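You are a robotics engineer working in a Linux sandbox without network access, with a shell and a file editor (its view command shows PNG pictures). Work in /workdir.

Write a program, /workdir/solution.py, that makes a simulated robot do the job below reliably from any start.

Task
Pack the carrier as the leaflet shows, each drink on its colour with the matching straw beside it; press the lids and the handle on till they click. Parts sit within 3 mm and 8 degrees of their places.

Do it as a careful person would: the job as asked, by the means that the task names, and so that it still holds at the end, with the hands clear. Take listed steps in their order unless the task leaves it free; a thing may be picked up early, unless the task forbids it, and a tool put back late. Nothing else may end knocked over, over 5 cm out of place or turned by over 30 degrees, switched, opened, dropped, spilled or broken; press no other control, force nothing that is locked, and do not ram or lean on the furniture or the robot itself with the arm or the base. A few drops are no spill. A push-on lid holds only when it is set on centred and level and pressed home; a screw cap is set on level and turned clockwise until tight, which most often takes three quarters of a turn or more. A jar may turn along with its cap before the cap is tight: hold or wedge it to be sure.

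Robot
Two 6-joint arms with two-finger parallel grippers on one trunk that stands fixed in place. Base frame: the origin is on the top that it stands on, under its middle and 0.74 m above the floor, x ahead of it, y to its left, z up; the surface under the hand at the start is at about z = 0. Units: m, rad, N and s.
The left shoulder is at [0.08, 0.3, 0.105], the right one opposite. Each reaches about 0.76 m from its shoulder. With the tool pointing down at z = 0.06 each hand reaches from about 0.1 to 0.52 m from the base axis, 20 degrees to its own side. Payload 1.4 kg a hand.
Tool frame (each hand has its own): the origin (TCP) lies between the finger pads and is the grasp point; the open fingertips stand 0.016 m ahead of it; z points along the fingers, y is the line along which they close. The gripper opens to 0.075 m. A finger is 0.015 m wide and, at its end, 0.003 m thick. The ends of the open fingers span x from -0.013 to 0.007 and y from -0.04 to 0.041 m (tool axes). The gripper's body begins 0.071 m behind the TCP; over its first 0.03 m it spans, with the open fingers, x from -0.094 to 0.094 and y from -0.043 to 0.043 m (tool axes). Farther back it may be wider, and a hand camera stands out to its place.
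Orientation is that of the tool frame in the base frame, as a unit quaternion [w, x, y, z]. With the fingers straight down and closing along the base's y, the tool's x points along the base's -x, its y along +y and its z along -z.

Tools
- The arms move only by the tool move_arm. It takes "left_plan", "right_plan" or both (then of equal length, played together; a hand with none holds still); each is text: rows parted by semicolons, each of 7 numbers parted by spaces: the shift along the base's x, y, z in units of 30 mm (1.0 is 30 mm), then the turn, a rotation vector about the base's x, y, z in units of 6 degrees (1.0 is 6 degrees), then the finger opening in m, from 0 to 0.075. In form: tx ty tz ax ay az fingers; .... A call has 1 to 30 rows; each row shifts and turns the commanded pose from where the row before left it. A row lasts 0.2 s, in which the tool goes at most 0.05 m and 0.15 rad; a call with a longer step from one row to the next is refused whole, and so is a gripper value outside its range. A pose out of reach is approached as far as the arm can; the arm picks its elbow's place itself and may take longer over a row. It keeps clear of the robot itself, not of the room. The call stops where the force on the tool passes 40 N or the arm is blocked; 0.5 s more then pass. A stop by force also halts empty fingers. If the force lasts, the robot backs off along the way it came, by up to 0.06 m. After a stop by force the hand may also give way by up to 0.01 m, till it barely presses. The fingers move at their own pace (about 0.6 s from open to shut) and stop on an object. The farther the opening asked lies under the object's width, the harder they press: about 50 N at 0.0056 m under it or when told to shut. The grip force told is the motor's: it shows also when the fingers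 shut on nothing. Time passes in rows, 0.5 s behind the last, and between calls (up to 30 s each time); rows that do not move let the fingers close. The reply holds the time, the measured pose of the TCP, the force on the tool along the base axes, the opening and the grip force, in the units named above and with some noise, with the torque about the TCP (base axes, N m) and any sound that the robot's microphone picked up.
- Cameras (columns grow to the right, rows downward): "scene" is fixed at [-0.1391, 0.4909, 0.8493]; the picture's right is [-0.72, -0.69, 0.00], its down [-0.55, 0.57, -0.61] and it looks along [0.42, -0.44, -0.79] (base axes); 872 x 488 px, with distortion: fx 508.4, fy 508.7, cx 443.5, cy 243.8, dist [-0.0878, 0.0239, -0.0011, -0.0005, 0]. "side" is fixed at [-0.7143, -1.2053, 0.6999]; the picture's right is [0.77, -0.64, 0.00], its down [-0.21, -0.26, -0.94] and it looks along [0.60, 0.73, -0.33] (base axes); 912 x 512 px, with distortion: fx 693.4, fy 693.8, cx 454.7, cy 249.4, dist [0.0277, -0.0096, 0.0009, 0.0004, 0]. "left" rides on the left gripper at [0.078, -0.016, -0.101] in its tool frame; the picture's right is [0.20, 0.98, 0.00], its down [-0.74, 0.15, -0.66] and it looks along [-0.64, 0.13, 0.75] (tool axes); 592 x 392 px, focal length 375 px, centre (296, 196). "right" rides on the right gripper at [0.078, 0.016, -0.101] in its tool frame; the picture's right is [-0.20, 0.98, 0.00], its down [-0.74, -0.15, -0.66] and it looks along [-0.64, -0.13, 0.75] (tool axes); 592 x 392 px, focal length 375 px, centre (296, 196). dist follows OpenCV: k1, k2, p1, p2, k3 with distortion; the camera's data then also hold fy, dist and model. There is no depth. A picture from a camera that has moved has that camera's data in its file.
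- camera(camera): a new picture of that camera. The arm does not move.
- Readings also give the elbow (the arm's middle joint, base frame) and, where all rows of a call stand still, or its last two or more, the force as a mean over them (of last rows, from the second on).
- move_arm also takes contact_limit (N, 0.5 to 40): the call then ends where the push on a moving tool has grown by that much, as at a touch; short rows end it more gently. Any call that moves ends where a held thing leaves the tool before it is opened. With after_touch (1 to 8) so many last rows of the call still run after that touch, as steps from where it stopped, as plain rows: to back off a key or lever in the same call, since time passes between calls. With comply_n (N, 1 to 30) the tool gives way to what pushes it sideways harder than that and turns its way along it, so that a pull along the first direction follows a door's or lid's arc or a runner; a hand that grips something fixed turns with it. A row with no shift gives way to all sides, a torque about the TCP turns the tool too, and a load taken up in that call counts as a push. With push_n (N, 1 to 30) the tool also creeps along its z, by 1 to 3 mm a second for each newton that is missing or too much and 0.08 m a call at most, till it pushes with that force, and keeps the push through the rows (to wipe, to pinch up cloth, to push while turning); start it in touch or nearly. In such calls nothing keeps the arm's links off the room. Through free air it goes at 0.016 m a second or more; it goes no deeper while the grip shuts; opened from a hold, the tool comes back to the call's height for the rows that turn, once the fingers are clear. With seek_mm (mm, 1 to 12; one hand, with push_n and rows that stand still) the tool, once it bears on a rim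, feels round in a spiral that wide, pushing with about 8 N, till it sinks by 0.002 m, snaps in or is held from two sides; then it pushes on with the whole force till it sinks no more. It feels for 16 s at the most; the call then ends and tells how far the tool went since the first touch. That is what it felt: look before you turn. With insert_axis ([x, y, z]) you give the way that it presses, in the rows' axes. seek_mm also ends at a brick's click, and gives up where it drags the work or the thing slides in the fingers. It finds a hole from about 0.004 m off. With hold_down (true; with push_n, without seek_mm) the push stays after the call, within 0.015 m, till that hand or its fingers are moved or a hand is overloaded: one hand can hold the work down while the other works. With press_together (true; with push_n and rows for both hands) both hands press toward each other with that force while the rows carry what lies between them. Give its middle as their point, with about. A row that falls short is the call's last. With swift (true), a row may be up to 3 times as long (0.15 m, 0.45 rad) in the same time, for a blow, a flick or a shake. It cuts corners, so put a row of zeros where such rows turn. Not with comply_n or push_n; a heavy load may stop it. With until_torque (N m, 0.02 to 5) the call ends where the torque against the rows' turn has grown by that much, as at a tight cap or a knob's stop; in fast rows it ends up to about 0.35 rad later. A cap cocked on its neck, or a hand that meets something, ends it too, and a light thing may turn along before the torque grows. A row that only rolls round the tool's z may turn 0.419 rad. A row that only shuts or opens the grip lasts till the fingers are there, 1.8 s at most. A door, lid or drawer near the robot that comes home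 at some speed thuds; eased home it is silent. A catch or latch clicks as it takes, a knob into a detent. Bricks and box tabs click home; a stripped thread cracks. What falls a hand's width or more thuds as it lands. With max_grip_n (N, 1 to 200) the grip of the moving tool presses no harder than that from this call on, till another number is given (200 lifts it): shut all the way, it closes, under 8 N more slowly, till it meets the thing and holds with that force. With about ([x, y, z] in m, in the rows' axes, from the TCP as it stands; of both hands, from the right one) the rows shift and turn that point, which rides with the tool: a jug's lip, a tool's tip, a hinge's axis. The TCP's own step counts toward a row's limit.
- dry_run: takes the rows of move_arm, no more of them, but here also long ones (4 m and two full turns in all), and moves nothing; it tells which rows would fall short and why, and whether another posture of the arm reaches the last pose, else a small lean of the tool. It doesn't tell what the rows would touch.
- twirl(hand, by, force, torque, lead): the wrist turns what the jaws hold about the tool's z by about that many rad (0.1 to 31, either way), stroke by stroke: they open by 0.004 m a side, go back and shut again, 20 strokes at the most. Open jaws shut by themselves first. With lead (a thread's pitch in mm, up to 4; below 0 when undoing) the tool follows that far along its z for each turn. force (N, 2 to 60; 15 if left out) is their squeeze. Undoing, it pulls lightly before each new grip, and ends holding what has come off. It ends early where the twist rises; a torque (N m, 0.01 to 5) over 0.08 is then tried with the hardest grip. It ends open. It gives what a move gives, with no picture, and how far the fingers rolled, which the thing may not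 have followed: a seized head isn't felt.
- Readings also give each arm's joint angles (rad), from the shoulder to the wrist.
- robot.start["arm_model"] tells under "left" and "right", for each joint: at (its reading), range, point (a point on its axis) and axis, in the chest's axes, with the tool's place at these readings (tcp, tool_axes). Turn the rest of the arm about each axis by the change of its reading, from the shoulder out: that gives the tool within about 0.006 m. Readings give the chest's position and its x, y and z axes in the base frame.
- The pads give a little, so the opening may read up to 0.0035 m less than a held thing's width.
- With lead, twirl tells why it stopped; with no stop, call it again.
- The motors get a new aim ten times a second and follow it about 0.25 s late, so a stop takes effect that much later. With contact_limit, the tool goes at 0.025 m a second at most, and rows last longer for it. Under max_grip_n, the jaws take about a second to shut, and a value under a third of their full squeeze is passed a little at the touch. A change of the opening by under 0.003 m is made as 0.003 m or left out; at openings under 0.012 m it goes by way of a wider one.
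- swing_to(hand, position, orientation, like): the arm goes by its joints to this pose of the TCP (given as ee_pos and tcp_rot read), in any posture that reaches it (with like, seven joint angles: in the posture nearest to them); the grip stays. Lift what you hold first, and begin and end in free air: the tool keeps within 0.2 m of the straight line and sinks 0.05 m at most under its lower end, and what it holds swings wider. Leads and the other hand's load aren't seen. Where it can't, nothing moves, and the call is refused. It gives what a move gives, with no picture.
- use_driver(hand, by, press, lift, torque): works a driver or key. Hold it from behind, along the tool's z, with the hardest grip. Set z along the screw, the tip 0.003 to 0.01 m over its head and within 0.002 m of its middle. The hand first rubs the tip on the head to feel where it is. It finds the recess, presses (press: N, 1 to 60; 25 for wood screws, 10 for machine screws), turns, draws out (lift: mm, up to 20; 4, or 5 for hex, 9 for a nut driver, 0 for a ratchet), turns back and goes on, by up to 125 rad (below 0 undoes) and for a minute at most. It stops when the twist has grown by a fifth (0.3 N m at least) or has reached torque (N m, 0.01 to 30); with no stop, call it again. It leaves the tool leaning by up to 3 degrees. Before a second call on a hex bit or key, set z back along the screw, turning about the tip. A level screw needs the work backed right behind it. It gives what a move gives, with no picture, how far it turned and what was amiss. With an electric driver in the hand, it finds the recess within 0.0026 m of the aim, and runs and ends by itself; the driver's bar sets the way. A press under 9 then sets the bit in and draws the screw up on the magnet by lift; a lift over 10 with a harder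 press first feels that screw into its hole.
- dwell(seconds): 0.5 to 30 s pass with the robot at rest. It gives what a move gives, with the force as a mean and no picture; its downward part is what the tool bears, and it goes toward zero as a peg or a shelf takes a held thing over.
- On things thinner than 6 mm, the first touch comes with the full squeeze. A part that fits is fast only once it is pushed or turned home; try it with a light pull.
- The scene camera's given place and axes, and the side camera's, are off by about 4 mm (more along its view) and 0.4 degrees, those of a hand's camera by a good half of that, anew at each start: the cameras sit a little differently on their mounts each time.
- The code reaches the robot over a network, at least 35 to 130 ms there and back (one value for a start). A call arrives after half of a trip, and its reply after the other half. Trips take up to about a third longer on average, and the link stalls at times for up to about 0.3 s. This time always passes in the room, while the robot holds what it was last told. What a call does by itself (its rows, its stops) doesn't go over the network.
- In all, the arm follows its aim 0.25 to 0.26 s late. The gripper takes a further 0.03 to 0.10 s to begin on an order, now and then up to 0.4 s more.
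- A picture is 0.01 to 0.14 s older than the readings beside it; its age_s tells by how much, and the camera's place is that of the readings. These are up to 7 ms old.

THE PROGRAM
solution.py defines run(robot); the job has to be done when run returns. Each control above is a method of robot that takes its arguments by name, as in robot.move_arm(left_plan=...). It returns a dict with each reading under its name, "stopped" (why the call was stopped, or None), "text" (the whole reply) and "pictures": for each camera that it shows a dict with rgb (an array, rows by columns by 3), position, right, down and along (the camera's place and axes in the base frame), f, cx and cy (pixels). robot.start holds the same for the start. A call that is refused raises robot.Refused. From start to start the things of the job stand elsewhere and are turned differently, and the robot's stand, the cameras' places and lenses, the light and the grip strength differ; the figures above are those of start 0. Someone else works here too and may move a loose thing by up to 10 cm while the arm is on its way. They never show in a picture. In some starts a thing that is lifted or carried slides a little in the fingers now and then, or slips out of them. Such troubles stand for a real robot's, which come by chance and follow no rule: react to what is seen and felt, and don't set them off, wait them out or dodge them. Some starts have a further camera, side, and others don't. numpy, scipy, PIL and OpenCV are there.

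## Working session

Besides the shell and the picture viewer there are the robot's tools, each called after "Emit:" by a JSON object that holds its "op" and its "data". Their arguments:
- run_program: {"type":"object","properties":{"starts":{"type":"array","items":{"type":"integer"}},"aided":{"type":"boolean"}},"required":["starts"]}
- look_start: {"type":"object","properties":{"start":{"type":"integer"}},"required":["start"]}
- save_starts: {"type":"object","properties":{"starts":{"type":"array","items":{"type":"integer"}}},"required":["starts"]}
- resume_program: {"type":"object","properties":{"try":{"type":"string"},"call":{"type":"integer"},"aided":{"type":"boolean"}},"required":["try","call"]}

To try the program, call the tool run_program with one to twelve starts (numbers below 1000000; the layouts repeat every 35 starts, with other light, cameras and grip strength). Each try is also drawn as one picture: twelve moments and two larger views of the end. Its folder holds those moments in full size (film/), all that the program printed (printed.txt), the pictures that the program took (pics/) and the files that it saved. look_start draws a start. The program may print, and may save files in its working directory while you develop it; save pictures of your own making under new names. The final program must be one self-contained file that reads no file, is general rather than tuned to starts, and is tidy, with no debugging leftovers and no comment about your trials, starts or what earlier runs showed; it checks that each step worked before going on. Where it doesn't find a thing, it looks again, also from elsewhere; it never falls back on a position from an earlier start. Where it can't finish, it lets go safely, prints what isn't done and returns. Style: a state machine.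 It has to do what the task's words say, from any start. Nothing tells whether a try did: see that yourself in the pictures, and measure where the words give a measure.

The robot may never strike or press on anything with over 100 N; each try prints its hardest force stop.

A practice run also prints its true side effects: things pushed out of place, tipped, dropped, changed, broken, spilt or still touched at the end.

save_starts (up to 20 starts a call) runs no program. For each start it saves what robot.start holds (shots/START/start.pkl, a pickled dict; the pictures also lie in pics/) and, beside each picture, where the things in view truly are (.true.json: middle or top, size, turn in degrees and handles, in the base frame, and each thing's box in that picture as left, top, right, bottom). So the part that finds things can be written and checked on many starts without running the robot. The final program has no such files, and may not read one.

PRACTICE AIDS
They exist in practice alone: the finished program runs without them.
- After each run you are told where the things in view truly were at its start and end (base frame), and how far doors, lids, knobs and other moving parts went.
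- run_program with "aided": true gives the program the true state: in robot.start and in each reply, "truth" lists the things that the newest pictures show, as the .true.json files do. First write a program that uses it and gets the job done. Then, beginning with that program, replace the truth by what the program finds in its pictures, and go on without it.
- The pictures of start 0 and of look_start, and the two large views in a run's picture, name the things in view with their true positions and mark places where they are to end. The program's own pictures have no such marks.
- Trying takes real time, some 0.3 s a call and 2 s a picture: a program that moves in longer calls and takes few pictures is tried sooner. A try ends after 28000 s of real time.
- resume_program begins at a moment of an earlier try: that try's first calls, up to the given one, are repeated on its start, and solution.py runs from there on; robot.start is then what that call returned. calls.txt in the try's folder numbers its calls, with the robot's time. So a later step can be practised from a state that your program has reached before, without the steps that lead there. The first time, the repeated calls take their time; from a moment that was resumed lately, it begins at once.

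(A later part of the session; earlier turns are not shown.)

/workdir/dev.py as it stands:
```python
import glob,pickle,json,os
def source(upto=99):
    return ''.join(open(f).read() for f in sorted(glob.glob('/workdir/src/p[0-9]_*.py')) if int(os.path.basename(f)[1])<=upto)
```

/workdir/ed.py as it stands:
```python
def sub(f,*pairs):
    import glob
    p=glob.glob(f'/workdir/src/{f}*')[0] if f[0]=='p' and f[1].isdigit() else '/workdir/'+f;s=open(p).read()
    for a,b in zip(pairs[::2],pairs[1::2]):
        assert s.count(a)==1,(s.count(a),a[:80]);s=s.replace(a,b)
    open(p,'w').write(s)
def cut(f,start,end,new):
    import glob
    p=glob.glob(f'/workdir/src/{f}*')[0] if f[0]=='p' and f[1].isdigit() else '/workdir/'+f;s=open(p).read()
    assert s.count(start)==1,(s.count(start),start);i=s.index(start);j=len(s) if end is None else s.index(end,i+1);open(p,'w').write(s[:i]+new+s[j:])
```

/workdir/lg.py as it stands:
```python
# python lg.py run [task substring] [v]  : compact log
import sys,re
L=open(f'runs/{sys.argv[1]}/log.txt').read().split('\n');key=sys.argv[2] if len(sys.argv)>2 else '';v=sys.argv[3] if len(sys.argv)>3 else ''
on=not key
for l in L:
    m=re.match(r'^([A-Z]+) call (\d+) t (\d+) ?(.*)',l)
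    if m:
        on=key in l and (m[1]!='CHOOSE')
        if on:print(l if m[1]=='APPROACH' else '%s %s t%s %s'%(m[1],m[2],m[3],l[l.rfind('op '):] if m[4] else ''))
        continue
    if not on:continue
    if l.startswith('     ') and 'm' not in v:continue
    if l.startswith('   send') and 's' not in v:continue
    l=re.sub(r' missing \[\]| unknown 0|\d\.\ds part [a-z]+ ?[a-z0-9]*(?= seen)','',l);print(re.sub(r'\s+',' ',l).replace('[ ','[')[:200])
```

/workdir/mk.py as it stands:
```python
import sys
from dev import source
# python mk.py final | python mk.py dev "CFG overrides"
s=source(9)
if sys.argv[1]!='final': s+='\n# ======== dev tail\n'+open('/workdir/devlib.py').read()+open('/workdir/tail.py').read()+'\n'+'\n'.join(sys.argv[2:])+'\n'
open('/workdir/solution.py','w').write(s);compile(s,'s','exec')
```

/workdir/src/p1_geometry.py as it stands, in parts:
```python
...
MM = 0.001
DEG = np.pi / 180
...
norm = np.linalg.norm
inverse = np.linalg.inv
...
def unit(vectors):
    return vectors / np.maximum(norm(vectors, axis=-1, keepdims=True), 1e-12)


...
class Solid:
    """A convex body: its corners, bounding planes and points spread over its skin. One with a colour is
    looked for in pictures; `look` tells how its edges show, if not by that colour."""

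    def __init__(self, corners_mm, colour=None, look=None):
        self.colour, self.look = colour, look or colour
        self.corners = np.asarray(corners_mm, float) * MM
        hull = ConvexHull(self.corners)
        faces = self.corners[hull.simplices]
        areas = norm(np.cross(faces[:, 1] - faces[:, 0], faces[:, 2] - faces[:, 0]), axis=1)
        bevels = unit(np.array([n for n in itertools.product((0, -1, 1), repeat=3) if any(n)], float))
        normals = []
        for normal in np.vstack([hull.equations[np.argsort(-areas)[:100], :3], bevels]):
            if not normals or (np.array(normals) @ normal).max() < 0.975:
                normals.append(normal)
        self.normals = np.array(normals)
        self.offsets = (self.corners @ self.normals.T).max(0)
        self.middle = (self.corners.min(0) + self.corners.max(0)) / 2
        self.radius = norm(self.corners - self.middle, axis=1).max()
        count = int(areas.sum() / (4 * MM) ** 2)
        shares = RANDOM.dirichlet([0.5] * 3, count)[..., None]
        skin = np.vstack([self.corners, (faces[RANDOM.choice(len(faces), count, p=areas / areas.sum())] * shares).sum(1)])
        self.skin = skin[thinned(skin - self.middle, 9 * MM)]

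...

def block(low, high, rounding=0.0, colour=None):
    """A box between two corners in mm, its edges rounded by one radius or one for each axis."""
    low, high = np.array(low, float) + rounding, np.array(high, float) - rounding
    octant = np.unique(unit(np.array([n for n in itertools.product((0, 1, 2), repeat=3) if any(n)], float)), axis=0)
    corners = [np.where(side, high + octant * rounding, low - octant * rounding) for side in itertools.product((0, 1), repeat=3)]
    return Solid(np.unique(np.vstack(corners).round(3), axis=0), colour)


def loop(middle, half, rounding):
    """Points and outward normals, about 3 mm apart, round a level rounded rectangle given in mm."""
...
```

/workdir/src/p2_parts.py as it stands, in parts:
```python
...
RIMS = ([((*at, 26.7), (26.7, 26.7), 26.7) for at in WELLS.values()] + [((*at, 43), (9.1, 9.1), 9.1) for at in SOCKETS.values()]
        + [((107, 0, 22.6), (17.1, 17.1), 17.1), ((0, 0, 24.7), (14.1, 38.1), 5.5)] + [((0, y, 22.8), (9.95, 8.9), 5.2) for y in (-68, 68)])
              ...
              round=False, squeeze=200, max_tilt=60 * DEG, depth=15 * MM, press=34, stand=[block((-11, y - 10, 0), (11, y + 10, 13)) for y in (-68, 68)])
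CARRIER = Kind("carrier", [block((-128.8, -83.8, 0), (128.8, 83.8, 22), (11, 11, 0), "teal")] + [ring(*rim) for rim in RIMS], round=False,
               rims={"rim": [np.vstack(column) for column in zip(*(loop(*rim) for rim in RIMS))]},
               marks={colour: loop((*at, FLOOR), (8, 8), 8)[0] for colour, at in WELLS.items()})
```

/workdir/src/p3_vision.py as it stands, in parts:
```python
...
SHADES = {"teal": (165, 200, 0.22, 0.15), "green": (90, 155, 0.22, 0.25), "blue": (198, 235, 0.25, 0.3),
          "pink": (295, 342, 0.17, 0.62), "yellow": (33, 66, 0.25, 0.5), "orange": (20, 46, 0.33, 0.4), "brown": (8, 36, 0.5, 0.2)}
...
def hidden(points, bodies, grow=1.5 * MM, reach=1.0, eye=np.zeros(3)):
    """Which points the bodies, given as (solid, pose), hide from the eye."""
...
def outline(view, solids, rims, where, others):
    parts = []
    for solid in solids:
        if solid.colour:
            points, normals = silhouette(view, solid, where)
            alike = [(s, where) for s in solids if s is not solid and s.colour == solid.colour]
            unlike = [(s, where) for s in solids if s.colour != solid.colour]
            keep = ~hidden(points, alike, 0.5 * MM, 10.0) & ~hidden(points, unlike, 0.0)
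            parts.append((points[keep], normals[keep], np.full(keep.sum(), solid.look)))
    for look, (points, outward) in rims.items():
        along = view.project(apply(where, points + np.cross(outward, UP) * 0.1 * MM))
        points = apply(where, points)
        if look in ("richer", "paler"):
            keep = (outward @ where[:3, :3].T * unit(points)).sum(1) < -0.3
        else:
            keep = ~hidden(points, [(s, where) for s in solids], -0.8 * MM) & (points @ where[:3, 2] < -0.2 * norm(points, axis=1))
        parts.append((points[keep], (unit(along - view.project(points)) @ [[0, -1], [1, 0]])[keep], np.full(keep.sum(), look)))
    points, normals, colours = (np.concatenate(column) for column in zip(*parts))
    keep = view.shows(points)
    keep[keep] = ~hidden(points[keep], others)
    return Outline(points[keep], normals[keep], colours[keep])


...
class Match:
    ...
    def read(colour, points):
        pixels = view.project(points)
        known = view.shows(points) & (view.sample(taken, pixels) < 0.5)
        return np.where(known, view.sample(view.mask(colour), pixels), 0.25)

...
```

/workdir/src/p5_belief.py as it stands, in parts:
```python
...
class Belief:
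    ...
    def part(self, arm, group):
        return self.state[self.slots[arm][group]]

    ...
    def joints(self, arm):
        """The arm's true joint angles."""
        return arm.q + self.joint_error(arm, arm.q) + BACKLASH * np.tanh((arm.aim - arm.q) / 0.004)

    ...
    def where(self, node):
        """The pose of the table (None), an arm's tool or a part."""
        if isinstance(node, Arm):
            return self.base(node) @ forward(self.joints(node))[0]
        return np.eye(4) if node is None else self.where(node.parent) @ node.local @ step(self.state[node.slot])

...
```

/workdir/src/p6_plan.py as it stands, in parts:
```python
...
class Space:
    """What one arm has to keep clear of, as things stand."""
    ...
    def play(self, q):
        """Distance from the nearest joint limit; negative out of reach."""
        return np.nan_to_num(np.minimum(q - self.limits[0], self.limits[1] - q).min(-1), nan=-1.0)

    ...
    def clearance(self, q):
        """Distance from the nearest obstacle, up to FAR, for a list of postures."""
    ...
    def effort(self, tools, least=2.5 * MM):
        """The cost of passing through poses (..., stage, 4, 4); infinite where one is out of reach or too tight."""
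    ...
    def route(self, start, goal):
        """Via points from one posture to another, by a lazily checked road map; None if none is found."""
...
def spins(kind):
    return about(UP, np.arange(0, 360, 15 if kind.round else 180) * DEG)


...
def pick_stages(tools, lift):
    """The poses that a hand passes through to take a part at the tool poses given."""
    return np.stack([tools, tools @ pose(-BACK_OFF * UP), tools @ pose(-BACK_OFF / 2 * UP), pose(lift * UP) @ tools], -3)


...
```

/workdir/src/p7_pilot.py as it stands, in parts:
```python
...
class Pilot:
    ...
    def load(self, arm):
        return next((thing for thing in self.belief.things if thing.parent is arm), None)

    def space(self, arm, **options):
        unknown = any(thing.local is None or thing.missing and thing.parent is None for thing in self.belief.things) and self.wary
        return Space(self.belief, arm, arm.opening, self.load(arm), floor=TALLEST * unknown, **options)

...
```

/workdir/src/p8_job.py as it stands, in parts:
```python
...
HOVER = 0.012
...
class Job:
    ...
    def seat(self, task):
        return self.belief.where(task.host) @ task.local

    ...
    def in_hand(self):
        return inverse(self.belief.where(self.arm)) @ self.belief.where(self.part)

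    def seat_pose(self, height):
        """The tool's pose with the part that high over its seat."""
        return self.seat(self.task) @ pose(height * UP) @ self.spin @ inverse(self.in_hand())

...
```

View /workdir/view/a.png

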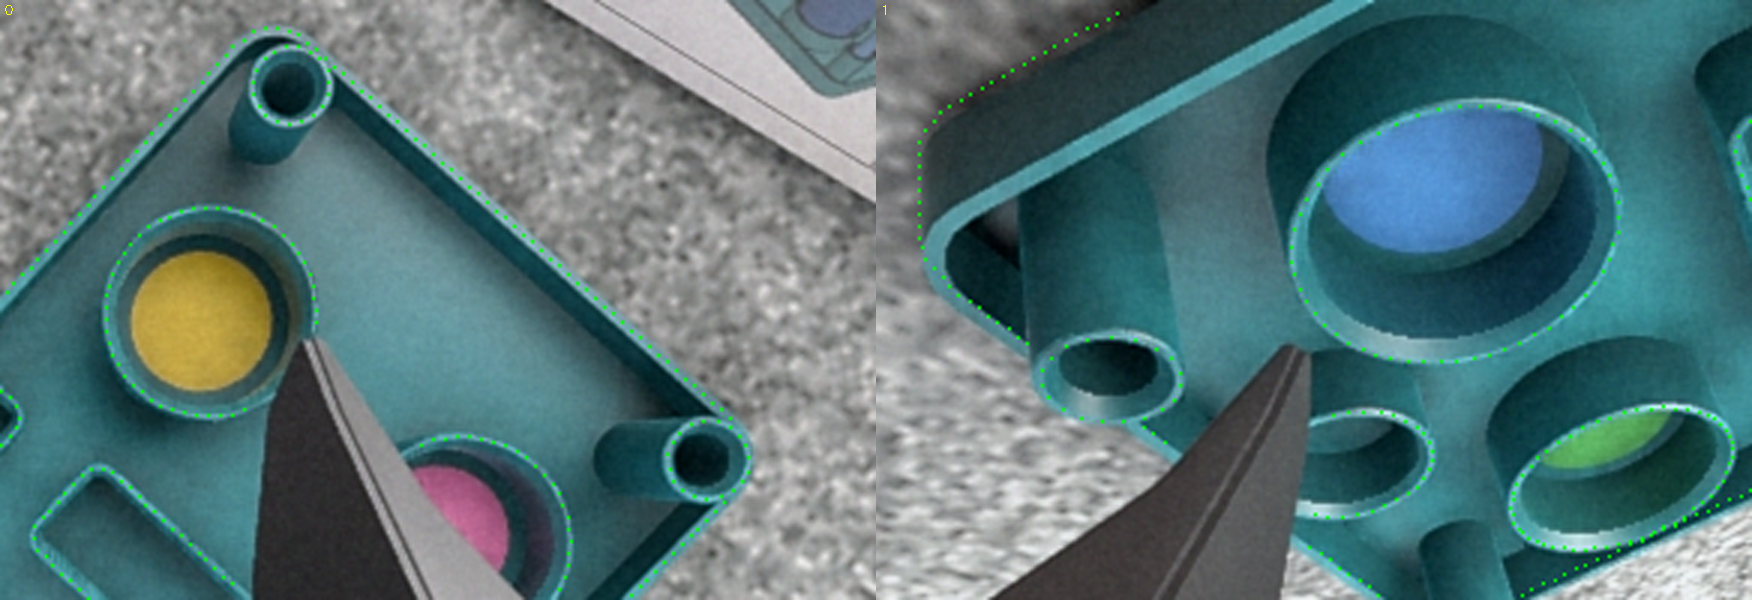

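```bash
cd /workdir; python - <<'EOF'
from ed import *
sub('p1','self.colour, self.look = colour, look or colour','self.colour, self.look = colour, colour if look is None else look',
'looked for in pictures; `look` tells how its edges show, if not by that colour."""','looked for in pictures; `look` tells how its outline shows, if not by that colour ("" for not at all)."""',
'def block(low, high, rounding=0.0, colour=None):','def block(low, high, rounding=0.0, colour=None, look=None):','axis=0), colour)','axis=0), colour, look)')
sub('p2','block((-128.8, -83.8, 0), (128.8, 83.8, 22), (11, 11, 0), "teal")','block((-129, -84, 0), (129, 84, 21.5), (11, 11, 0), "teal", "")',
'zip(*(loop(*rim) for rim in RIMS))]},','zip(*(loop(*rim) for rim in RIMS))], "teal": loop((0, 0, 22), (128.6, 83.6), 11)},')
sub('p3','''    for solid in solids:
        if solid.colour:
            points, normals = silhouette''','''    for solid in solids:
        if solid.look:
            points, normals = silhouette''',
'''        if look in ("richer", "paler"):
            keep = (outward @ where[:3, :3].T * unit(points)).sum(1) < -0.3
        else:
            keep = ~hidden(points, [(s, where) for s in solids], -0.8 * MM) & (points @ where[:3, 2] < -0.2 * norm(points, axis=1))
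''','''        turned_away = (outward @ where[:3, :3].T * unit(points)).sum(1)
        if look in ("richer", "paler"):
            keep = turned_away < -0.3
        else:
            keep = ~hidden(points, [(s, where) for s in solids], -0.8 * MM) & (points @ where[:3, 2] < -0.2 * norm(points, axis=1))
            keep &= turned_away > (0.05 if look in SHADES else -1)
''')
EOF
python mk.py dev; (python rp.py 010_start2; python rp.py 010_start8) > o1.txt & python rp.py 010_start5; wait; cat o1.txt
```

```text
010_start5 unknown [16, 16, 12, 12, 8, 4, 2, 2, 2, 2, 2, 2, 2, 2, 2, 2, 0] [] missing {'green drink': [4, 5]}
   drink 9 mean [-0.6  0.1  1.3 -0.1] rms [0.9 0.8 1.3 0.4] worst [-1.5  1.7  0.7 -0.4 54. ]
   lid 18 mean [-0.3 -0.1 -1.2  0.1] rms [0.5 0.3 1.2 0.6] worst [-1.2  0.7 -1.1  0.6 91. ]
010_start2 unknown [16, 16, 14, 12, 7, 6, 6, 5, 5, 4, 3, 3, 2, 1, 1, 0] [] missing {'carrier': [45]}
   drink 11 mean [ 0.1 -0.   1.3  0.1] rms [0.4 0.3 1.3 0.4] worst [ 0.9 -0.4  1.5  0.3 35. ]
010_start8 unknown [16, 16, 14, 14, 12, 4, 3, 3, 0] [] missing {}
   drink 9 mean [ 0.  -0.   1.4 -0.1] rms [0.5 0.3 1.5 0.3] worst [ 0.9 -0.5  0.9 -0.4 47. ]
```

Emit:
{"op": "run_program", "data": {"starts": [0,1,2,3,4,5,6,7], "aided": true}}

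```text
start 0: the program ran to its end; ended at 820 s after 416 calls; force stops 0; side effects: drinks straw blue is still touched; picture: runs/011_start0/film.png
truly, at the start (base frame, m): cup carrier middle [0.349, 0.055, 0.022], turned 165.0 degrees; jelly drink middle [0.212, 0.292, 0.046], turned -87.0 degrees; wide straw middle [0.471, -0.284, 0.078], turned -89.0 degrees; jelly drink middle [0.291, 0.411, 0.046], turned -87.0 degrees; wide straw middle [0.471, -0.194, 0.078], turned -89.0 degrees; jelly drink middle [0.297, 0.296, 0.046], turned -87.0 degrees; wide straw middle [0.471, -0.328, 0.078], turned -89.0 degrees; jelly drink middle [0.206, 0.407, 0.046], turned -87.0 degrees; wide straw middle [0.471, -0.239, 0.078], turned -90.0 degrees; tall ice pack middle [0.386, 0.415, 0.038], turned -87.0 degrees; syrup bottle middle [0.391, 0.3, 0.039], turned -87.0 degrees; drink lid middle [0.266, -0.208, 0.014], turned -90.0 degrees; drink lid middle [0.267, -0.295, 0.014], turned -90.0 degrees; drink lid middle [0.361, -0.207, 0.014], turned -89.0 degrees; drink lid middle [0.361, -0.295, 0.014], turned -90.0 degrees; carrier handle middle [0.382, -0.379, 0.074], turned -90.0 degrees
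truly, at the end (base frame, m): cup carrier middle [0.349, 0.055, 0.022], turned 165.0 degrees; jelly drink middle [0.395, -0.002, 0.05], turned -163.0 degrees; wide straw middle [0.439, -0.038, 0.082], turned -59.0 degrees; jelly drink middle [0.278, 0.03, 0.05], turned 166.0 degrees; wide straw middle [0.471, -0.194, 0.078], turned -89.0 degrees; jelly drink middle [0.418, 0.081, 0.05], turned -117.0 degrees; wide straw middle [0.474, 0.09, 0.082], turned -45.0 degrees; jelly drink middle [0.302, 0.112, 0.05], turned -147.0 degrees; wide straw middle [0.47, -0.24, 0.161], turned -90.0 degrees; tall ice pack middle [0.35, 0.056, 0.042], turned 165.0 degrees; syrup bottle middle [0.245, 0.084, 0.043], turned -148.0 degrees; drink lid middle [0.395, -0.002, 0.097], turned -75.0 degrees; drink lid middle [0.302, 0.112, 0.098], turned -13.0 degrees; drink lid middle [0.418, 0.081, 0.097], turned -46.0 degrees; drink lid middle [0.278, 0.03, 0.097], turned -16.0 degrees; carrier handle middle [0.382, -0.38, 0.074], turned -90.0 degrees
green drink: no way to the seat
green drink: no way to the seat
green drink: no way to the seat
blue straw: no way to the seat
blue straw: no way to the seat
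done ['green drink', 'blue drink', 'yellow drink', 'pink drink', 'lid of the green drink', 'lid of the blue drink', 'lid of the yellow drink', 'lid of the pink drink', 'bottle', 'ice pack', 'yellow straw', 'pink straw'] calls 416 looks 116

start 1: the program ran to its end; ended at 282 s after 175 calls; force stops 0; side effects: none; picture: runs/011_start1/film.png
truly, at the start (base frame, m): cup carrier middle [0.394, 0.045, 0.022], turned -87.0 degrees; jelly drink middle [0.224, 0.309, 0.046], turned -90.0 degrees; wide straw middle [0.47, -0.285, 0.078], turned -90.0 degrees; jelly drink middle [0.309, 0.424, 0.046], turned -90.0 degrees; wide straw middle [0.47, -0.195, 0.078], turned -90.0 degrees; jelly drink middle [0.309, 0.309, 0.046], turned -90.0 degrees; wide straw middle [0.47, -0.331, 0.078], turned -90.0 degrees; jelly drink middle [0.224, 0.424, 0.046], turned -90.0 degrees; wide straw middle [0.47, -0.24, 0.078], turned -90.0 degrees; tall ice pack middle [0.404, 0.424, 0.038], turned -90.0 degrees; syrup bottle middle [0.404, 0.309, 0.039], turned -90.0 degrees; drink lid middle [0.265, -0.207, 0.014], turned -90.0 degrees; drink lid middle [0.265, -0.295, 0.014], turned -90.0 degrees; drink lid middle [0.36, -0.207, 0.014], turned -90.0 degrees; drink lid middle [0.36, -0.295, 0.014], turned -90.0 degrees; carrier handle middle [0.38, -0.38, 0.074], turned -90.0 degrees
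truly, at the end (base frame, m): cup carrier middle [0.394, 0.045, 0.022], turned -87.0 degrees; jelly drink middle [0.433, 0.109, 0.05], turned -145.0 degrees; wide straw middle [0.47, -0.285, 0.078], turned -90.0 degrees; jelly drink middle [0.438, -0.013, 0.05], turned -162.0 degrees; wide straw middle [0.47, -0.195, 0.078], turned -90.0 degrees; jelly drink middle [0.347, 0.105, 0.05], turned -117.0 degrees; wide straw middle [0.47, -0.331, 0.078], turned -90.0 degrees; jelly drink middle [0.224, 0.424, 0.046], turned -90.0 degrees; wide straw middle [0.47, -0.24, 0.078], turned -90.0 degrees; tall ice pack middle [0.404, 0.424, 0.038], turned -90.0 degrees; syrup bottle middle [0.404, 0.309, 0.039], turned -90.0 degrees; drink lid middle [0.265, -0.207, 0.014], turned -90.0 degrees; drink lid middle [0.265, -0.295, 0.014], turned -90.0 degrees; drink lid middle [0.36, -0.207, 0.014], turned -90.0 degrees; drink lid middle [0.36, -0.295, 0.014], turned -90.0 degrees; carrier handle middle [0.38, -0.38, 0.074], turned -90.0 degrees
blue drink: the fingers closed to 0 mm
blue drink: the fingers closed to 0 mm
blue drink: the fingers closed to 0 mm
blue drink: the fingers closed to 0 mm
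blue drink: the fingers closed to 0 mm
done ['green drink', 'yellow drink', 'pink drink'] calls 175 looks 52

start 2: the program ran to its end; ended at 970 s after 522 calls; force stops 0; side effects: none; picture: runs/011_start2/film.png
truly, at the start (base frame, m): cup carrier middle [0.342, 0.084, 0.022], turned 171.0 degrees; jelly drink middle [0.245, 0.293, 0.046], turned -85.0 degrees; wide straw middle [0.47, -0.285, 0.078], turned -90.0 degrees; jelly drink middle [0.321, 0.415, 0.046], turned -85.0 degrees; wide straw middle [0.47, -0.195, 0.078], turned -90.0 degrees; jelly drink middle [0.33, 0.3, 0.046], turned -85.0 degrees; wide straw middle [0.47, -0.33, 0.078], turned -90.0 degrees; jelly drink middle [0.236, 0.408, 0.046], turned -85.0 degrees; wide straw middle [0.47, -0.24, 0.078], turned -90.0 degrees; tall ice pack middle [0.416, 0.422, 0.038], turned -85.0 degrees; syrup bottle middle [0.425, 0.308, 0.039], turned -85.0 degrees; drink lid middle [0.265, -0.207, 0.014], turned -90.0 degrees; drink lid middle [0.265, -0.295, 0.014], turned -90.0 degrees; drink lid middle [0.36, -0.207, 0.014], turned -90.0 degrees; drink lid middle [0.36, -0.295, 0.014], turned -90.0 degrees; carrier handle middle [0.38, -0.38, 0.074], turned -90.0 degrees
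truly, at the end (base frame, m): cup carrier middle [0.342, 0.084, 0.022], turned 171.0 degrees; jelly drink middle [0.394, 0.031, 0.05], turned -141.0 degrees; wide straw middle [0.44, 0.001, 0.082], turned -54.0 degrees; jelly drink middle [0.274, 0.051, 0.05], turned -170.0 degrees; wide straw middle [0.221, 0.037, 0.082], turned -84.0 degrees; jelly drink middle [0.407, 0.116, 0.05], turned -110.0 degrees; wide straw middle [0.462, 0.131, 0.082], turned -115.0 degrees; jelly drink middle [0.289, 0.135, 0.05], turned -154.0 degrees; wide straw middle [0.243, 0.167, 0.082], turned -84.0 degrees; tall ice pack middle [0.341, 0.083, 0.042], turned 170.0 degrees; syrup bottle middle [0.236, 0.1, 0.043], turned -50.0 degrees; drink lid middle [0.394, 0.031, 0.097], turned -40.0 degrees; drink lid middle [0.289, 0.135, 0.097], turned 6.0 degrees; drink lid middle [0.407, 0.116, 0.097], turned -55.0 degrees; drink lid middle [0.274, 0.051, 0.097], turned -25.0 degrees; carrier handle middle [0.342, 0.084, 0.078], turned -9.0 degrees
bottle: no way to the seat
bottle: no way to the seat
done ['green drink', 'blue drink', 'yellow drink', 'pink drink', 'lid of the green drink', 'lid of the blue drink', 'lid of the yellow drink', 'lid of the pink drink', 'bottle', 'ice pack', 'green straw', 'blue straw', 'yellow straw', 'pink straw', 'handle'] calls 522 looks 146

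start 3: the program ran to its end; ended at 562 s after 313 calls; force stops 0; side effects: drinks syrup is still touched; picture: runs/011_start3/film.png
truly, at the start (base frame, m): cup carrier middle [0.355, 0.246, 0.022], turned -165.0 degrees; jelly drink middle [0.24, 0.5, 0.046], turned -78.0 degrees; wide straw middle [0.47, -0.085, 0.078], turned -90.0 degrees; jelly drink middle [0.299, 0.631, 0.046], turned -78.0 degrees; wide straw middle [0.47, 0.005, 0.078], turned -90.0 degrees; jelly drink middle [0.323, 0.518, 0.046], turned -78.0 degrees; wide straw middle [0.47, -0.13, 0.078], turned -90.0 degrees; jelly drink middle [0.216, 0.613, 0.046], turned -78.0 degrees; wide straw middle [0.47, -0.04, 0.078], turned -90.0 degrees; tall ice pack middle [0.392, 0.65, 0.038], turned -78.0 degrees; syrup bottle middle [0.416, 0.538, 0.039], turned -78.0 degrees; drink lid middle [0.265, -0.007, 0.014], turned -90.0 degrees; drink lid middle [0.265, -0.095, 0.014], turned -90.0 degrees; drink lid middle [0.36, -0.007, 0.014], turned -90.0 degrees; drink lid middle [0.36, -0.095, 0.014], turned -90.0 degrees; carrier handle middle [0.38, -0.18, 0.074], turned -90.0 degrees
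truly, at the end (base frame, m): cup carrier middle [0.355, 0.246, 0.022], turned -165.0 degrees; jelly drink middle [0.423, 0.22, 0.05], turned -138.0 degrees; wide straw middle [0.47, -0.085, 0.078], turned -90.0 degrees; jelly drink middle [0.306, 0.189, 0.05], turned -168.0 degrees; wide straw middle [0.47, 0.005, 0.078], turned -90.0 degrees; jelly drink middle [0.401, 0.303, 0.05], turned -123.0 degrees; wide straw middle [0.47, -0.13, 0.078], turned -90.0 degrees; jelly drink middle [0.283, 0.272, 0.05], turned -137.0 degrees; wide straw middle [0.47, -0.04, 0.078], turned -90.0 degrees; tall ice pack middle [0.354, 0.245, 0.042], turned -165.0 degrees; syrup bottle middle [0.411, 0.535, 0.057], turned -79.0 degrees; drink lid middle [0.401, 0.303, 0.097], turned -30.0 degrees; drink lid middle [0.306, 0.189, 0.097], turned -31.0 degrees; drink lid middle [0.423, 0.22, 0.097], turned -75.0 degrees; drink lid middle [0.283, 0.272, 0.097], turned -75.0 degrees; carrier handle middle [0.38, -0.18, 0.074], turned -90.0 degrees
ice pack: no way to the seat
ice pack: no way to the seat
ice pack: no way to the seat
ice pack: no way to the seat
bottle: no way to the seat
done ['green drink', 'blue drink', 'yellow drink', 'pink drink', 'lid of the green drink', 'lid of the blue drink', 'lid of the yellow drink', 'lid of the pink drink', 'ice pack'] calls 313 looks 90

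start 4: the program ran to its end; ended at 551 s after 274 calls; force stops 0; side effects: none; picture: runs/011_start4/film.png
truly, at the start (base frame, m): cup carrier middle [0.363, 0.083, 0.022], turned -96.0 degrees; jelly drink middle [0.249, 0.346, 0.046], turned -86.0 degrees; wide straw middle [0.47, -0.235, 0.078], turned -90.0 degrees; jelly drink middle [0.325, 0.466, 0.046], turned -86.0 degrees; wide straw middle [0.47, -0.145, 0.078], turned -90.0 degrees; jelly drink middle [0.333, 0.352, 0.046], turned -86.0 degrees; wide straw middle [0.47, -0.28, 0.078], turned -90.0 degrees; jelly drink middle [0.24, 0.46, 0.046], turned -86.0 degrees; wide straw middle [0.47, -0.19, 0.078], turned -90.0 degrees; tall ice pack middle [0.42, 0.473, 0.038], turned -86.0 degrees; syrup bottle middle [0.428, 0.358, 0.039], turned -86.0 degrees; drink lid middle [0.265, -0.157, 0.014], turned -90.0 degrees; drink lid middle [0.265, -0.245, 0.014], turned -90.0 degrees; drink lid middle [0.36, -0.157, 0.014], turned -90.0 degrees; drink lid middle [0.36, -0.245, 0.014], turned -90.0 degrees; carrier handle middle [0.38, -0.33, 0.074], turned -90.0 degrees
truly, at the end (base frame, m): cup carrier middle [0.363, 0.083, 0.022], turned -96.0 degrees; jelly drink middle [0.411, 0.14, 0.05], turned -121.0 degrees; wide straw middle [0.47, -0.235, 0.078], turned -90.0 degrees; jelly drink middle [0.399, 0.019, 0.05], turned -151.0 degrees; wide straw middle [0.47, -0.145, 0.078], turned -90.0 degrees; jelly drink middle [0.326, 0.149, 0.05], turned -137.0 degrees; wide straw middle [0.47, -0.28, 0.078], turned -90.0 degrees; jelly drink middle [0.315, 0.027, 0.05], turned 179.0 degrees; wide straw middle [0.47, -0.19, 0.078], turned -90.0 degrees; tall ice pack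 middle [0.42, 0.473, 0.038], turned -86.0 degrees; syrup bottle middle [0.428, 0.358, 0.039], turned -86.0 degrees; drink lid middle [0.326, 0.149, 0.097], turned -51.0 degrees; drink lid middle [0.265, -0.245, 0.014], turned -90.0 degrees; drink lid middle [0.399, 0.019, 0.097], turned -35.0 degrees; drink lid middle [0.315, 0.027, 0.097], turned -21.0 degrees; carrier handle middle [0.38, -0.33, 0.074], turned -90.0 degrees
green drink: no way to the seat
green drink: no way to the seat
lid of the pink drink: the part isn't between the fingers
lid of the pink drink: the part isn't between the fingers
lid of the pink drink: the part isn't where it was
done ['green drink', 'blue drink', 'yellow drink', 'pink drink', 'lid of the green drink', 'lid of the blue drink', 'lid of the yellow drink'] calls 274 looks 82

start 5: the program ran to its end; ended at 476 s after 272 calls; force stops 0; side effects: drinks ice is still touched; picture: runs/011_start5/film.png
truly, at the start (base frame, m): cup carrier middle [0.352, 0.197, 0.022], turned -176.0 degrees; jelly drink middle [0.231, 0.453, 0.046], turned -89.0 degrees; wide straw middle [0.47, -0.085, 0.078], turned -90.0 degrees; jelly drink middle [0.314, 0.569, 0.046], turned -89.0 degrees; wide straw middle [0.47, 0.005, 0.078], turned -90.0 degrees; jelly drink middle [0.316, 0.454, 0.046], turned -89.0 degrees; wide straw middle [0.47, -0.13, 0.078], turned -90.0 degrees; jelly drink middle [0.229, 0.568, 0.046], turned -89.0 degrees; wide straw middle [0.47, -0.04, 0.078], turned -90.0 degrees; tall ice pack middle [0.409, 0.571, 0.038], turned -89.0 degrees; syrup bottle middle [0.411, 0.456, 0.039], turned -89.0 degrees; drink lid middle [0.265, -0.007, 0.014], turned -90.0 degrees; drink lid middle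 [0.265, -0.095, 0.014], turned -90.0 degrees; drink lid middle [0.36, -0.007, 0.014], turned -90.0 degrees; drink lid middle [0.36, -0.095, 0.014], turned -90.0 degrees; carrier handle middle [0.38, -0.18, 0.074], turned -90.0 degrees
truly, at the end (base frame, m): cup carrier middle [0.352, 0.197, 0.022], turned -176.0 degrees; jelly drink middle [0.415, 0.158, 0.05], turned -145.0 degrees; wide straw middle [0.47, -0.085, 0.078], turned -90.0 degrees; jelly drink middle [0.293, 0.15, 0.05], turned -160.0 degrees; wide straw middle [0.47, 0.005, 0.078], turned -90.0 degrees; jelly drink middle [0.409, 0.244, 0.05], turned -131.0 degrees; wide straw middle [0.47, -0.13, 0.078], turned -90.0 degrees; jelly drink middle [0.287, 0.235, 0.05], turned -161.0 degrees; wide straw middle [0.47, -0.04, 0.078], turned -90.0 degrees; tall ice pack middle [0.43, 0.587, 0.12], turned -89.0 degrees; syrup bottle middle [0.411, 0.456, 0.039], turned -89.0 degrees; drink lid middle [0.409, 0.244, 0.097], turned -27.0 degrees; drink lid middle [0.293, 0.15, 0.097], turned -86.0 degrees; drink lid middle [0.415, 0.158, 0.097], turned -71.0 degrees; drink lid middle [0.287, 0.235, 0.097], turned -91.0 degrees; carrier handle middle [0.38, -0.18, 0.074], turned -90.0 degrees
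ice pack: no way to the seat
ice pack: no way to the seat
ice pack: no way to the seat
ice pack: no way to the seat
ice pack: no way to the seat
done ['green drink', 'blue drink', 'yellow drink', 'pink drink', 'lid of the green drink', 'lid of the blue drink', 'lid of the yellow drink', 'lid of the pink drink'] calls 272 looks 81

start 6: the program ran to its end; ended at 910 s after 501 calls; force stops 0; side effects: none; picture: runs/011_start6/film.png
truly, at the start (base frame, m): cup carrier middle [0.352, -0.038, 0.022], turned -93.0 degrees; jelly drink middle [0.23, 0.217, 0.046], turned -94.0 degrees; wide straw middle [0.47, -0.335, 0.078], turned -90.0 degrees; jelly drink middle [0.323, 0.326, 0.046], turned -94.0 degrees; wide straw middle [0.47, -0.245, 0.078], turned -90.0 degrees; jelly drink middle [0.315, 0.211, 0.046], turned -94.0 degrees; wide straw middle [0.47, -0.38, 0.078], turned -90.0 degrees; jelly drink middle [0.238, 0.332, 0.046], turned -94.0 degrees; wide straw middle [0.47, -0.29, 0.078], turned -90.0 degrees; tall ice pack middle [0.418, 0.319, 0.038], turned -94.0 degrees; syrup bottle middle [0.41, 0.204, 0.039], turned -94.0 degrees; drink lid middle [0.265, -0.257, 0.014], turned -90.0 degrees; drink lid middle [0.265, -0.345, 0.014], turned -90.0 degrees; drink lid middle [0.36, -0.257, 0.014], turned -90.0 degrees; drink lid middle [0.36, -0.345, 0.014], turned -90.0 degrees; carrier handle middle [0.38, -0.43, 0.074], turned -90.0 degrees
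truly, at the end (base frame, m): cup carrier middle [0.352, -0.038, 0.022], turned -93.0 degrees; jelly drink middle [0.399, 0.022, 0.05], turned -97.0 degrees; wide straw middle [0.425, 0.069, 0.082], turned -48.0 degrees; jelly drink middle [0.391, -0.101, 0.05], turned -142.0 degrees; wide straw middle [0.412, -0.152, 0.082], turned 38.0 degrees; jelly drink middle [0.314, 0.027, 0.05], turned -114.0 degrees; wide straw middle [0.293, 0.076, 0.082], turned -19.0 degrees; jelly drink middle [0.305, -0.096, 0.05], turned 177.0 degrees; wide straw middle [0.28, -0.145, 0.082], turned -33.0 degrees; tall ice pack middle [0.352, -0.037, 0.042], turned -93.0 degrees; syrup bottle middle [0.346, -0.144, 0.043], turned -113.0 degrees; drink lid middle [0.391, -0.101, 0.097], turned -93.0 degrees; drink lid middle [0.305, -0.096, 0.097], turned -64.0 degrees; drink lid middle [0.399, 0.022, 0.097], turned -63.0 degrees; drink lid middle [0.314, 0.027, 0.097], turned -49.0 degrees; carrier handle middle [0.352, -0.038, 0.078], turned -93.0 degrees
ice pack: no way to the seat
ice pack: no way to the seat
handle: no way to the seat
done ['green drink', 'blue drink', 'yellow drink', 'pink drink', 'lid of the green drink', 'lid of the blue drink', 'lid of the yellow drink', 'lid of the pink drink', 'bottle', 'ice pack', 'green straw', 'blue straw', 'yellow straw', 'pink straw', 'handle'] calls 501 looks 140

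start 7: the program ran to its end; ended at 967 s after 577 calls; force stops 2, the hardest at 43 N; side effects: none; picture: runs/011_start7/film.png
truly, at the start (base frame, m): cup carrier middle [0.335, 0.224, 0.022], turned -85.0 degrees; jelly drink middle [0.251, 0.487, 0.046], turned -86.0 degrees; wide straw middle [0.47, -0.085, 0.078], turned -90.0 degrees; jelly drink middle [0.327, 0.608, 0.046], turned -86.0 degrees; wide straw middle [0.47, 0.005, 0.078], turned -90.0 degrees; jelly drink middle [0.336, 0.494, 0.046], turned -86.0 degrees; wide straw middle [0.47, -0.13, 0.078], turned -90.0 degrees; jelly drink middle [0.242, 0.602, 0.046], turned -86.0 degrees; wide straw middle [0.47, -0.04, 0.078], turned -90.0 degrees; tall ice pack middle [0.422, 0.616, 0.038], turned -86.0 degrees; syrup bottle middle [0.43, 0.501, 0.039], turned -86.0 degrees; drink lid middle [0.265, -0.007, 0.014], turned -90.0 degrees; drink lid middle [0.265, -0.095, 0.014], turned -90.0 degrees; drink lid middle [0.36, -0.007, 0.014], turned -90.0 degrees; drink lid middle [0.36, -0.095, 0.014], turned -90.0 degrees; carrier handle middle [0.38, -0.18, 0.074], turned -90.0 degrees
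truly, at the end (base frame, m): cup carrier middle [0.371, 0.201, 0.022], turned -86.0 degrees; jelly drink middle [0.409, 0.265, 0.05], turned -112.0 degrees; wide straw middle [0.43, 0.316, 0.082], turned -71.0 degrees; jelly drink middle [0.418, 0.143, 0.05], turned -157.0 degrees; wide straw middle [0.444, 0.094, 0.082], turned -41.0 degrees; jelly drink middle [0.323, 0.26, 0.05], turned -127.0 degrees; wide straw middle [0.298, 0.307, 0.082], turned -12.0 degrees; jelly drink middle [0.347, 0.143, 0.053], turned -172.0 degrees; wide straw middle [0.311, 0.086, 0.082], turned -56.0 degrees; tall ice pack middle [0.37, 0.201, 0.042], turned -86.0 degrees; syrup bottle middle [0.377, 0.094, 0.043], turned 69.0 degrees; drink lid middle [0.409, 0.265, 0.097], turned -11.0 degrees; drink lid middle [0.303, 0.149, 0.039], turned 70.0 degrees; drink lid middle [0.418, 0.143, 0.097], turned -27.0 degrees; drink lid middle [0.323, 0.26, 0.097], turned -86.0 degrees; carrier handle middle [0.371, 0.201, 0.078], turned -87.0 degrees
bottle: no way to the seat
handle: the left arm stopped: stopped in row 3 (left hand): the arm was blocked; the commanded pose is now the measured one
handle: the left arm stopped: stopped in row 7 (left hand): the force on the tool passed its limit at 43 N (the readings are from after the stop); the commanded pose is now the measured one
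handle: the left arm stopped: stopped in row 3 (left hand): the force on the tool passed its limit at 40 N (the readings are from after the stop); the commanded pose is now the measured one
looking round: the left arm refused a move: row 3 steps farther than a row can; nothing moved
done ['green drink', 'blue drink', 'yellow drink', 'pink drink', 'lid of the green drink', 'lid of the blue drink', 'lid of the yellow drink', 'lid of the pink drink', 'bottle', 'ice pack', 'green straw', 'blue straw', 'yellow straw', 'pink straw', 'handle'] calls 577 looks 151
```

```bash
cd /workdir
cat > an15.py <<'EOF'
from rp import *
for run,key in (a.split(':') for a in sys.argv[1:]):
  L=open(f'runs/{run}/log.txt').read().split('\n');n=0
  for i,l in enumerate(L):
    if l.startswith('SETBACK no way to the seat'):
        st=[x for x in L[:i] if x.startswith('CARRY')][-1]
        if key not in st:continue
        j=load(f'runs/{run}/st/%04d_CARRY.pkl'%int(st.split()[2]))['job'];b=j.belief;kind=j.part.kind
        sp=Space(b,j.arm,j.arm.opening+.01,ignore=[j.part]);turns=spins(kind);tools=j.seat(j.task)@turns@inverse(j.in_hand());c=sp.effort(pick_stages(tools,kind.depth+HOVER),least=0.)
        k=c.argmin();j.spin=turns[k];g=sp.joints(j.seat_pose(kind.depth+HOVER));s2=j.pilot.space(j.arm);q=b.joints(j.arm)
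        print(run,st[:70],'cost %.1f'%c[k],'floor',s2.floor,'gaps',s2.clearance(np.array([q,g]))*1000,'play',s2.play(np.array([q,g]))*57,q/DEG,g/DEG,[s2.route(q,g) is not None for _ in range(3)])
        n+=1
        if n>1:break
EOF
python an15.py 011_start0:drink 011_start0:straw 011_start2:bottle 011_start3:pack 011_start4:drink 011_start5:pack 011_start6:handle
```

```text
Still running in the background as job /tmp/bash_jobs.1000/704e9bf41bb6 (pid 3568).
```

```bash
cd /workdir; python lg.py 011_start7 'blue drink' | head -22; python lg.py 011_start7 handle s | grep -v '^ look\|settle' | cut -c1-150 | sed -n '8,42p'
```

```text
APPROACH call 74 t 131 blue drink left lean 7 grip (0, 0, 72) cost 0.0 op 63.6
 look 26 left seen 1 true [242. 602. 46.] tilt 0 yaw -86.0 err-vs-host [-0.5 0.4 0.9]
 look 27 left seen 1 true [242. 602. 46.] tilt 0 yaw -86.0 err-vs-host [-0.3 0.5 0.9]
GRASP 80 t141 op 71.5
 look 28 left seen 1 true [242. 602. 46.] tilt 0 yaw -86.0 err-vs-host [-0.4 0.5 0.9]
 settle 1 steps [-1.4 -1.5 -3.6] [-0.5 0.3 0.1] -> [0.4 0.6 0.1] [0.3 -0.1 0.1] 0.4
LIFT 83 t144 op 51.9
 look 29 left seen 1 true [242. 599. 65.] tilt 1 yaw -86.0 err-vs-host [-0.1 0.8 1.2] | off [-442.7 -19.1 15. ] tilt 0.7 doubt [0.7 0.9 0.9]
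CARRY 85 t146 op 51.9
ALIGN 88 t169 op 51.9
 look 30 left seen 1 true [299. 159. 80.] tilt 0 yaw -171.0 err-vs-host [-0.1 0.4 1. ] | off [0.2 1.7 29.7] tilt 0.3 doubt [0.5 0.6 0.7]
 look 31 left seen 1 true [298. 159. 71.] tilt 0 yaw -171.0 err-vs-host [-0.2 0.1 1.6] | off [0.6 0.5 21.3] tilt 0.2 doubt [0.4 0.5 0.6]
 settle 3 steps [-0.5 0.5 0.7] [-0.1 -0.2 -0. ] -> [-0.3 0.6 1. ] [-0.1 -0.2 1.1] 1.0
INSERT 94 t174 op 51.9
 look 32 left seen 1 true [298. 160. 50.] tilt 0 yaw -172.0 err-vs-host [-0. -0.4 0.8] | off [-1. 0.6 -0.5] tilt 0.4 doubt [0.4 0.5 0.6]
RELEASE 96 t176 op 51.9
CHECK 98 t181 op 64.0
 look 33 left seen 1 true [297. 160. 50.] tilt 0 yaw -172.0 err-vs-host [0.3 -0.7 1.2] | off [-0.5 0.1 -0. ] tilt 0.1 doubt [0.4 0.5 0.3]
APPROACH call 190 t 307 lid of the blue drink left lean 15 grip (0, 0, 28) cost 1.7 op 51.7
 look 60 left seen 1 true [265. -95. 14.] tilt 0 yaw -90.0 err-vs-host [-0.2 -0.6 -0.8]
 look 61 left seen 1 true [265. -95. 14.] tilt 0 yaw -90.0 err-vs-host [-0.2 -0.6 -0.8] missing ['lid 4']
GRASP 197 t320 op 58.5
 send 9 tcp [336.5 223.6 142.8] lag [-6.2 -5.1 22.4 13.6 4.5 2.5] F [-1.6 0.5 5.9] op 17.2
PRESS 488 t862 op 17.2
 send 3 tcp [334.6 223.5 138.2] lag [-4.5 24.4 51.7 162.8 -20.5 2.9] F [-2.4 0. 11.3] op 17.2
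 send 3 tcp [333.5 224.3 135.9] lag [-5.2 38.3 71.3 228.5 -34.5 2.7] F [-2.6 -0.1 14.1] op 17.2
 send 3 tcp [332.4 225.1 133.3] lag [-6.1 53.9 86.4 300.8 -48.7 2.2] F [-4. -0.6 17.9] op 17.2
 TEXT stopped in row 3 (left hand): the arm was blocked; the commanded pose is now the measured one ['stops so far: 1', 'stopped in row 3 (left hand):
 send 3 tcp [334. 223.7 141.6] lag [0. 0. 0. 0. 0. 0.] F [-1.8 0.5 3.2] op 17.2
SETBACK the left arm stopped: stopped in row 3 (left hand): the arm was blocked; the commanded pose is now the measured one
RECOVER 492 t867 op 17.2
 TEXT None ['stops so far: 1']
 TEXT None ['stops so far: 1']
CARRY 494 t870 op 17.2
 TEXT None ['stops so far: 1']
ALIGN 495 t871 op 17.2
 TEXT None ['stops so far: 1']
 TEXT None ['stops so far: 1']
 TEXT None ['stops so far: 1']
 TEXT None ['stops so far: 1']
 TEXT None ['stops so far: 1']
 TEXT None ['stops so far: 1']
 TEXT None ['stops so far: 1']
 TEXT None ['stops so far: 1']
 TEXT None ['stops so far: 1']
 TEXT None ['stops so far: 1']
 TEXT None ['stops so far: 1']
 TEXT None ['stops so far: 1']
INSERT 510 t889 op 17.2
 TEXT None ['stops so far: 1']
 send 9 tcp [333.4 221.9 140.3] lag [6.7 -2.7 23.8 -5.8 -16.8 -1.9] F [-4. 1.6 7.6] op 17.2
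PRESS 512 t892 op 17.2
 TEXT None ['stops so far: 1']
 send 3 tcp [333.4 221.1 137.5] lag [8.1 17.5 59.7 154.4 -42.3 -6.3] F [-7.4 2. 15.3] op 17.2
 TEXT None ['stops so far: 1']
 send 3 tcp [332.3 222.7 133.9] lag [7.4 31.8 72.3 232.1 -60.3 -8.5] F [-10.2 0.7 21. ] op 17.2
 TEXT None ['stops so far: 1']
```

```bash
cd /workdir; cat /tmp/bash_jobs.1000/704e9bf41bb6/stdout; kill -- -$(cat /tmp/bash_jobs.1000/704e9bf41bb6/pid); top -bn1 | head -12; sed -i "s/,\[s2.route(q,g) is not None for _ in range(3)\])/,flush=True)/" an15.py; timeout 100 python an15.py 011_start0:drink 011_start0:straw 011_start2:bottle 011_start3:pack 011_start4:drink 011_start5:pack 011_start6:handle; grep -h '^ALIGN\|^CARRY\|SETBACK' runs/011_start0/log.txt | sed -n '5,14p' | cut -c1-60
```

```text
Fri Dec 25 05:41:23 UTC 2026
top - 05:51:32 up  2:56,  0 users,  load average: 2.00, 1.84, 1.51
Tasks: 81 total, 1 running, 78 sleep, 0 d-sleep, 0 stopped, 2 zombie
%Cpu(s):  0.0 us,  0.0 sy,  0.0 ni, 97.6 id,  0.0 wa,  0.0 hi,  0.0 si,  2.4 st 
MiB Mem :   3984.7 total,   3537.6 free,    338.6 used,    341.1 buff/cache     
MiB Swap:      0.0 total,      0.0 free,      0.0 used.   3646.1 avail Mem 

  PID USER      PR  NI    VIRT    RES    SHR S  %CPU  %MEM     TIME+ COMMAND
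    1 root      10 -10   65040  13100   9976 S   0.0   0.3   0:51.02 process_a+
    2 root      20   0       0      0      0 S   0.0   0.0   0:00.00 kthreadd
    3 root      20   0       0      0      0 S   0.0   0.0   0:00.00 pool_work+
    4 root       0 -20       0      0      0 I   0.0   0.0   0:00.00 kworker/R+
    5 root       0 -20       0      0      0 I   0.0   0.0   0:00.00 kworker/R+
011_start0 CARRY call 111 t 179 green drink left lean 7 grip (0, 0, 72) cost 0.1  cost 0.0 floor 0.0 gaps [22.  13.1] play [22.6 16.1] [ 24.6   2.5 107.8  63.9   0.8  -5.4] [-50.1  21.5  81.1  70.4   0.1  -4.3]
011_start0 CARRY call 113 t 212 green drink left lean 7 grip (0, 0, 72) cost 0.1  cost 0.0 floor 0.0 gaps [35.  13.1] play [16.  16.1] [ 24.9   2.4 101.4  70.6   0.7  -5.1] [-50.1  21.5  81.1  70.4   0.1  -4.3]
011_start0 CARRY call 414 t 786 blue straw right lean 30 grip (0, 0, 115) cost 1. cost 0.0 floor 0.0 gaps [24.6 12. ] play [19.6 29.5] [  1.4  19.9  72.1  71.9  26.4 -54.9] [66.8 31.1 56.8 61.9 -2.6  6.8]
011_start0 CARRY call 416 t 820 blue straw right lean 30 grip (0, 0, 115) cost 1. cost 0.0 floor 0.0 gaps [35. 12.] play [12.3 29.5] [  1.2  21.9  62.7  79.1  26.4 -54.9] [66.8 31.1 56.8 61.9 -2.6  6.8]
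011_start2 CARRY call 340 t 535 bottle left lean 15 grip (0, 0, 76) cost 1.4 op 1 cost 0.3 floor 0.0 gaps [20.5 12.1] play [34.1 31.6] [ 0.2 13.8 95.2 58.2  0.3  0.4] [-51.4  -5.3 111.9  60.7  -1.9   2.4]
011_start2 CARRY call 342 t 568 bottle left lean 15 grip (0, 0, 76) cost 1.4 op 1 cost 0.3 floor 0.0 gaps [35.  12.1] play [27.5 31.6] [ 0.5 13.7 88.6 64.9  0.3  0.7] [-51.4  -5.3 111.9  60.7  -1.9   2.4]
011_start3 CARRY call 273 t 411 ice pack left lean 22 grip (0, 0, 68) cost 1.7 op cost 1.2 floor 0.0 gaps [19.8 12. ] play [22.2 23.5] [ 47.5  40.8  58.3  63.7 -11.3  33.2] [ -5.8   4.2 105.7  62.5 -20.2  67.2]
011_start3 CARRY call 275 t 430 ice pack left lean 22 grip (0, 0, 68) cost 1.7 op cost 1.2 floor 0.0 gaps [35. 12.] play [13.9 23.5] [ 46.9  42.2  51.2  72.1 -11.2  33. ] [ -5.8   4.2 105.7  62.5 -20.2  67.2]
011_start4 CARRY call 66 t 121 green drink left lean 15 grip (0, 0, 72) cost 0.2  cost 0.0 floor 0.0 gaps [19.  13.1] play [29.4 15. ] [ 30.7   8.2 103.7  55.9   0.9   0.9] [-38.9  38.3  58.   70.3   0.6  -3.3]
011_start4 CARRY call 68 t 154 green drink left lean 15 grip (0, 0, 72) cost 0.2  cost 0.0 floor 0.0 gaps [28.9 13.1] play [22.6 15. ] [30.6  7.9 97.9 62.6  1.   0.7] [-38.9  38.3  58.   70.3   0.6  -3.3]
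011_start5 CARRY call 265 t 393 ice pack left lean 15 grip (0, 0, 68) cost 1.5 op cost 0.6 floor 0.0 gaps [23.4 12. ] play [14.  17.7] [36.2 40.4 58.2 70.9 -8.9 34.6] [-18.9  10.6  97.7  67.1 -14.7  66.5]
011_start5 CARRY call 267 t 411 ice pack left lean 15 grip (0, 0, 68) cost 1.5 op cost 0.6 floor 0.0 gaps [35. 12.] play [ 6.2 17.7] [36.1 42.4 48.6 78.7 -8.9 34.6] [-18.9  10.6  97.7  67.1 -14.7  66.5]
011_start6 CARRY call 468 t 810 handle right lean 30 grip (0, 0, 134) cost 0.9 op cost 0.1 floor 0.0 gaps [17.1 11.9] play [32.  21.9] [-24.6   0.3  97.1  55.6  12.4 -21.5] [ 47.   16.   77.9  65.7 -22.5  46.1]
CARRY call 87 t 143 blue drink left lean 7 grip (0, 0, 72) c
ALIGN call 90 t 153 blue drink left lean 7 grip (0, 0, 72) c
CARRY call 111 t 179 green drink left lean 7 grip (0, 0, 72)
SETBACK no way to the seat
CARRY call 113 t 212 green drink left lean 7 grip (0, 0, 72)
SETBACK no way to the seat
CARRY call 115 t 245 green drink left lean 7 grip (0, 0, 72)
SETBACK no way to the seat
CARRY call 117 t 278 green drink left lean 7 grip (0, 0, 72)
ALIGN call 120 t 317 green drink left lean 7 grip (0, 0, 72)
```

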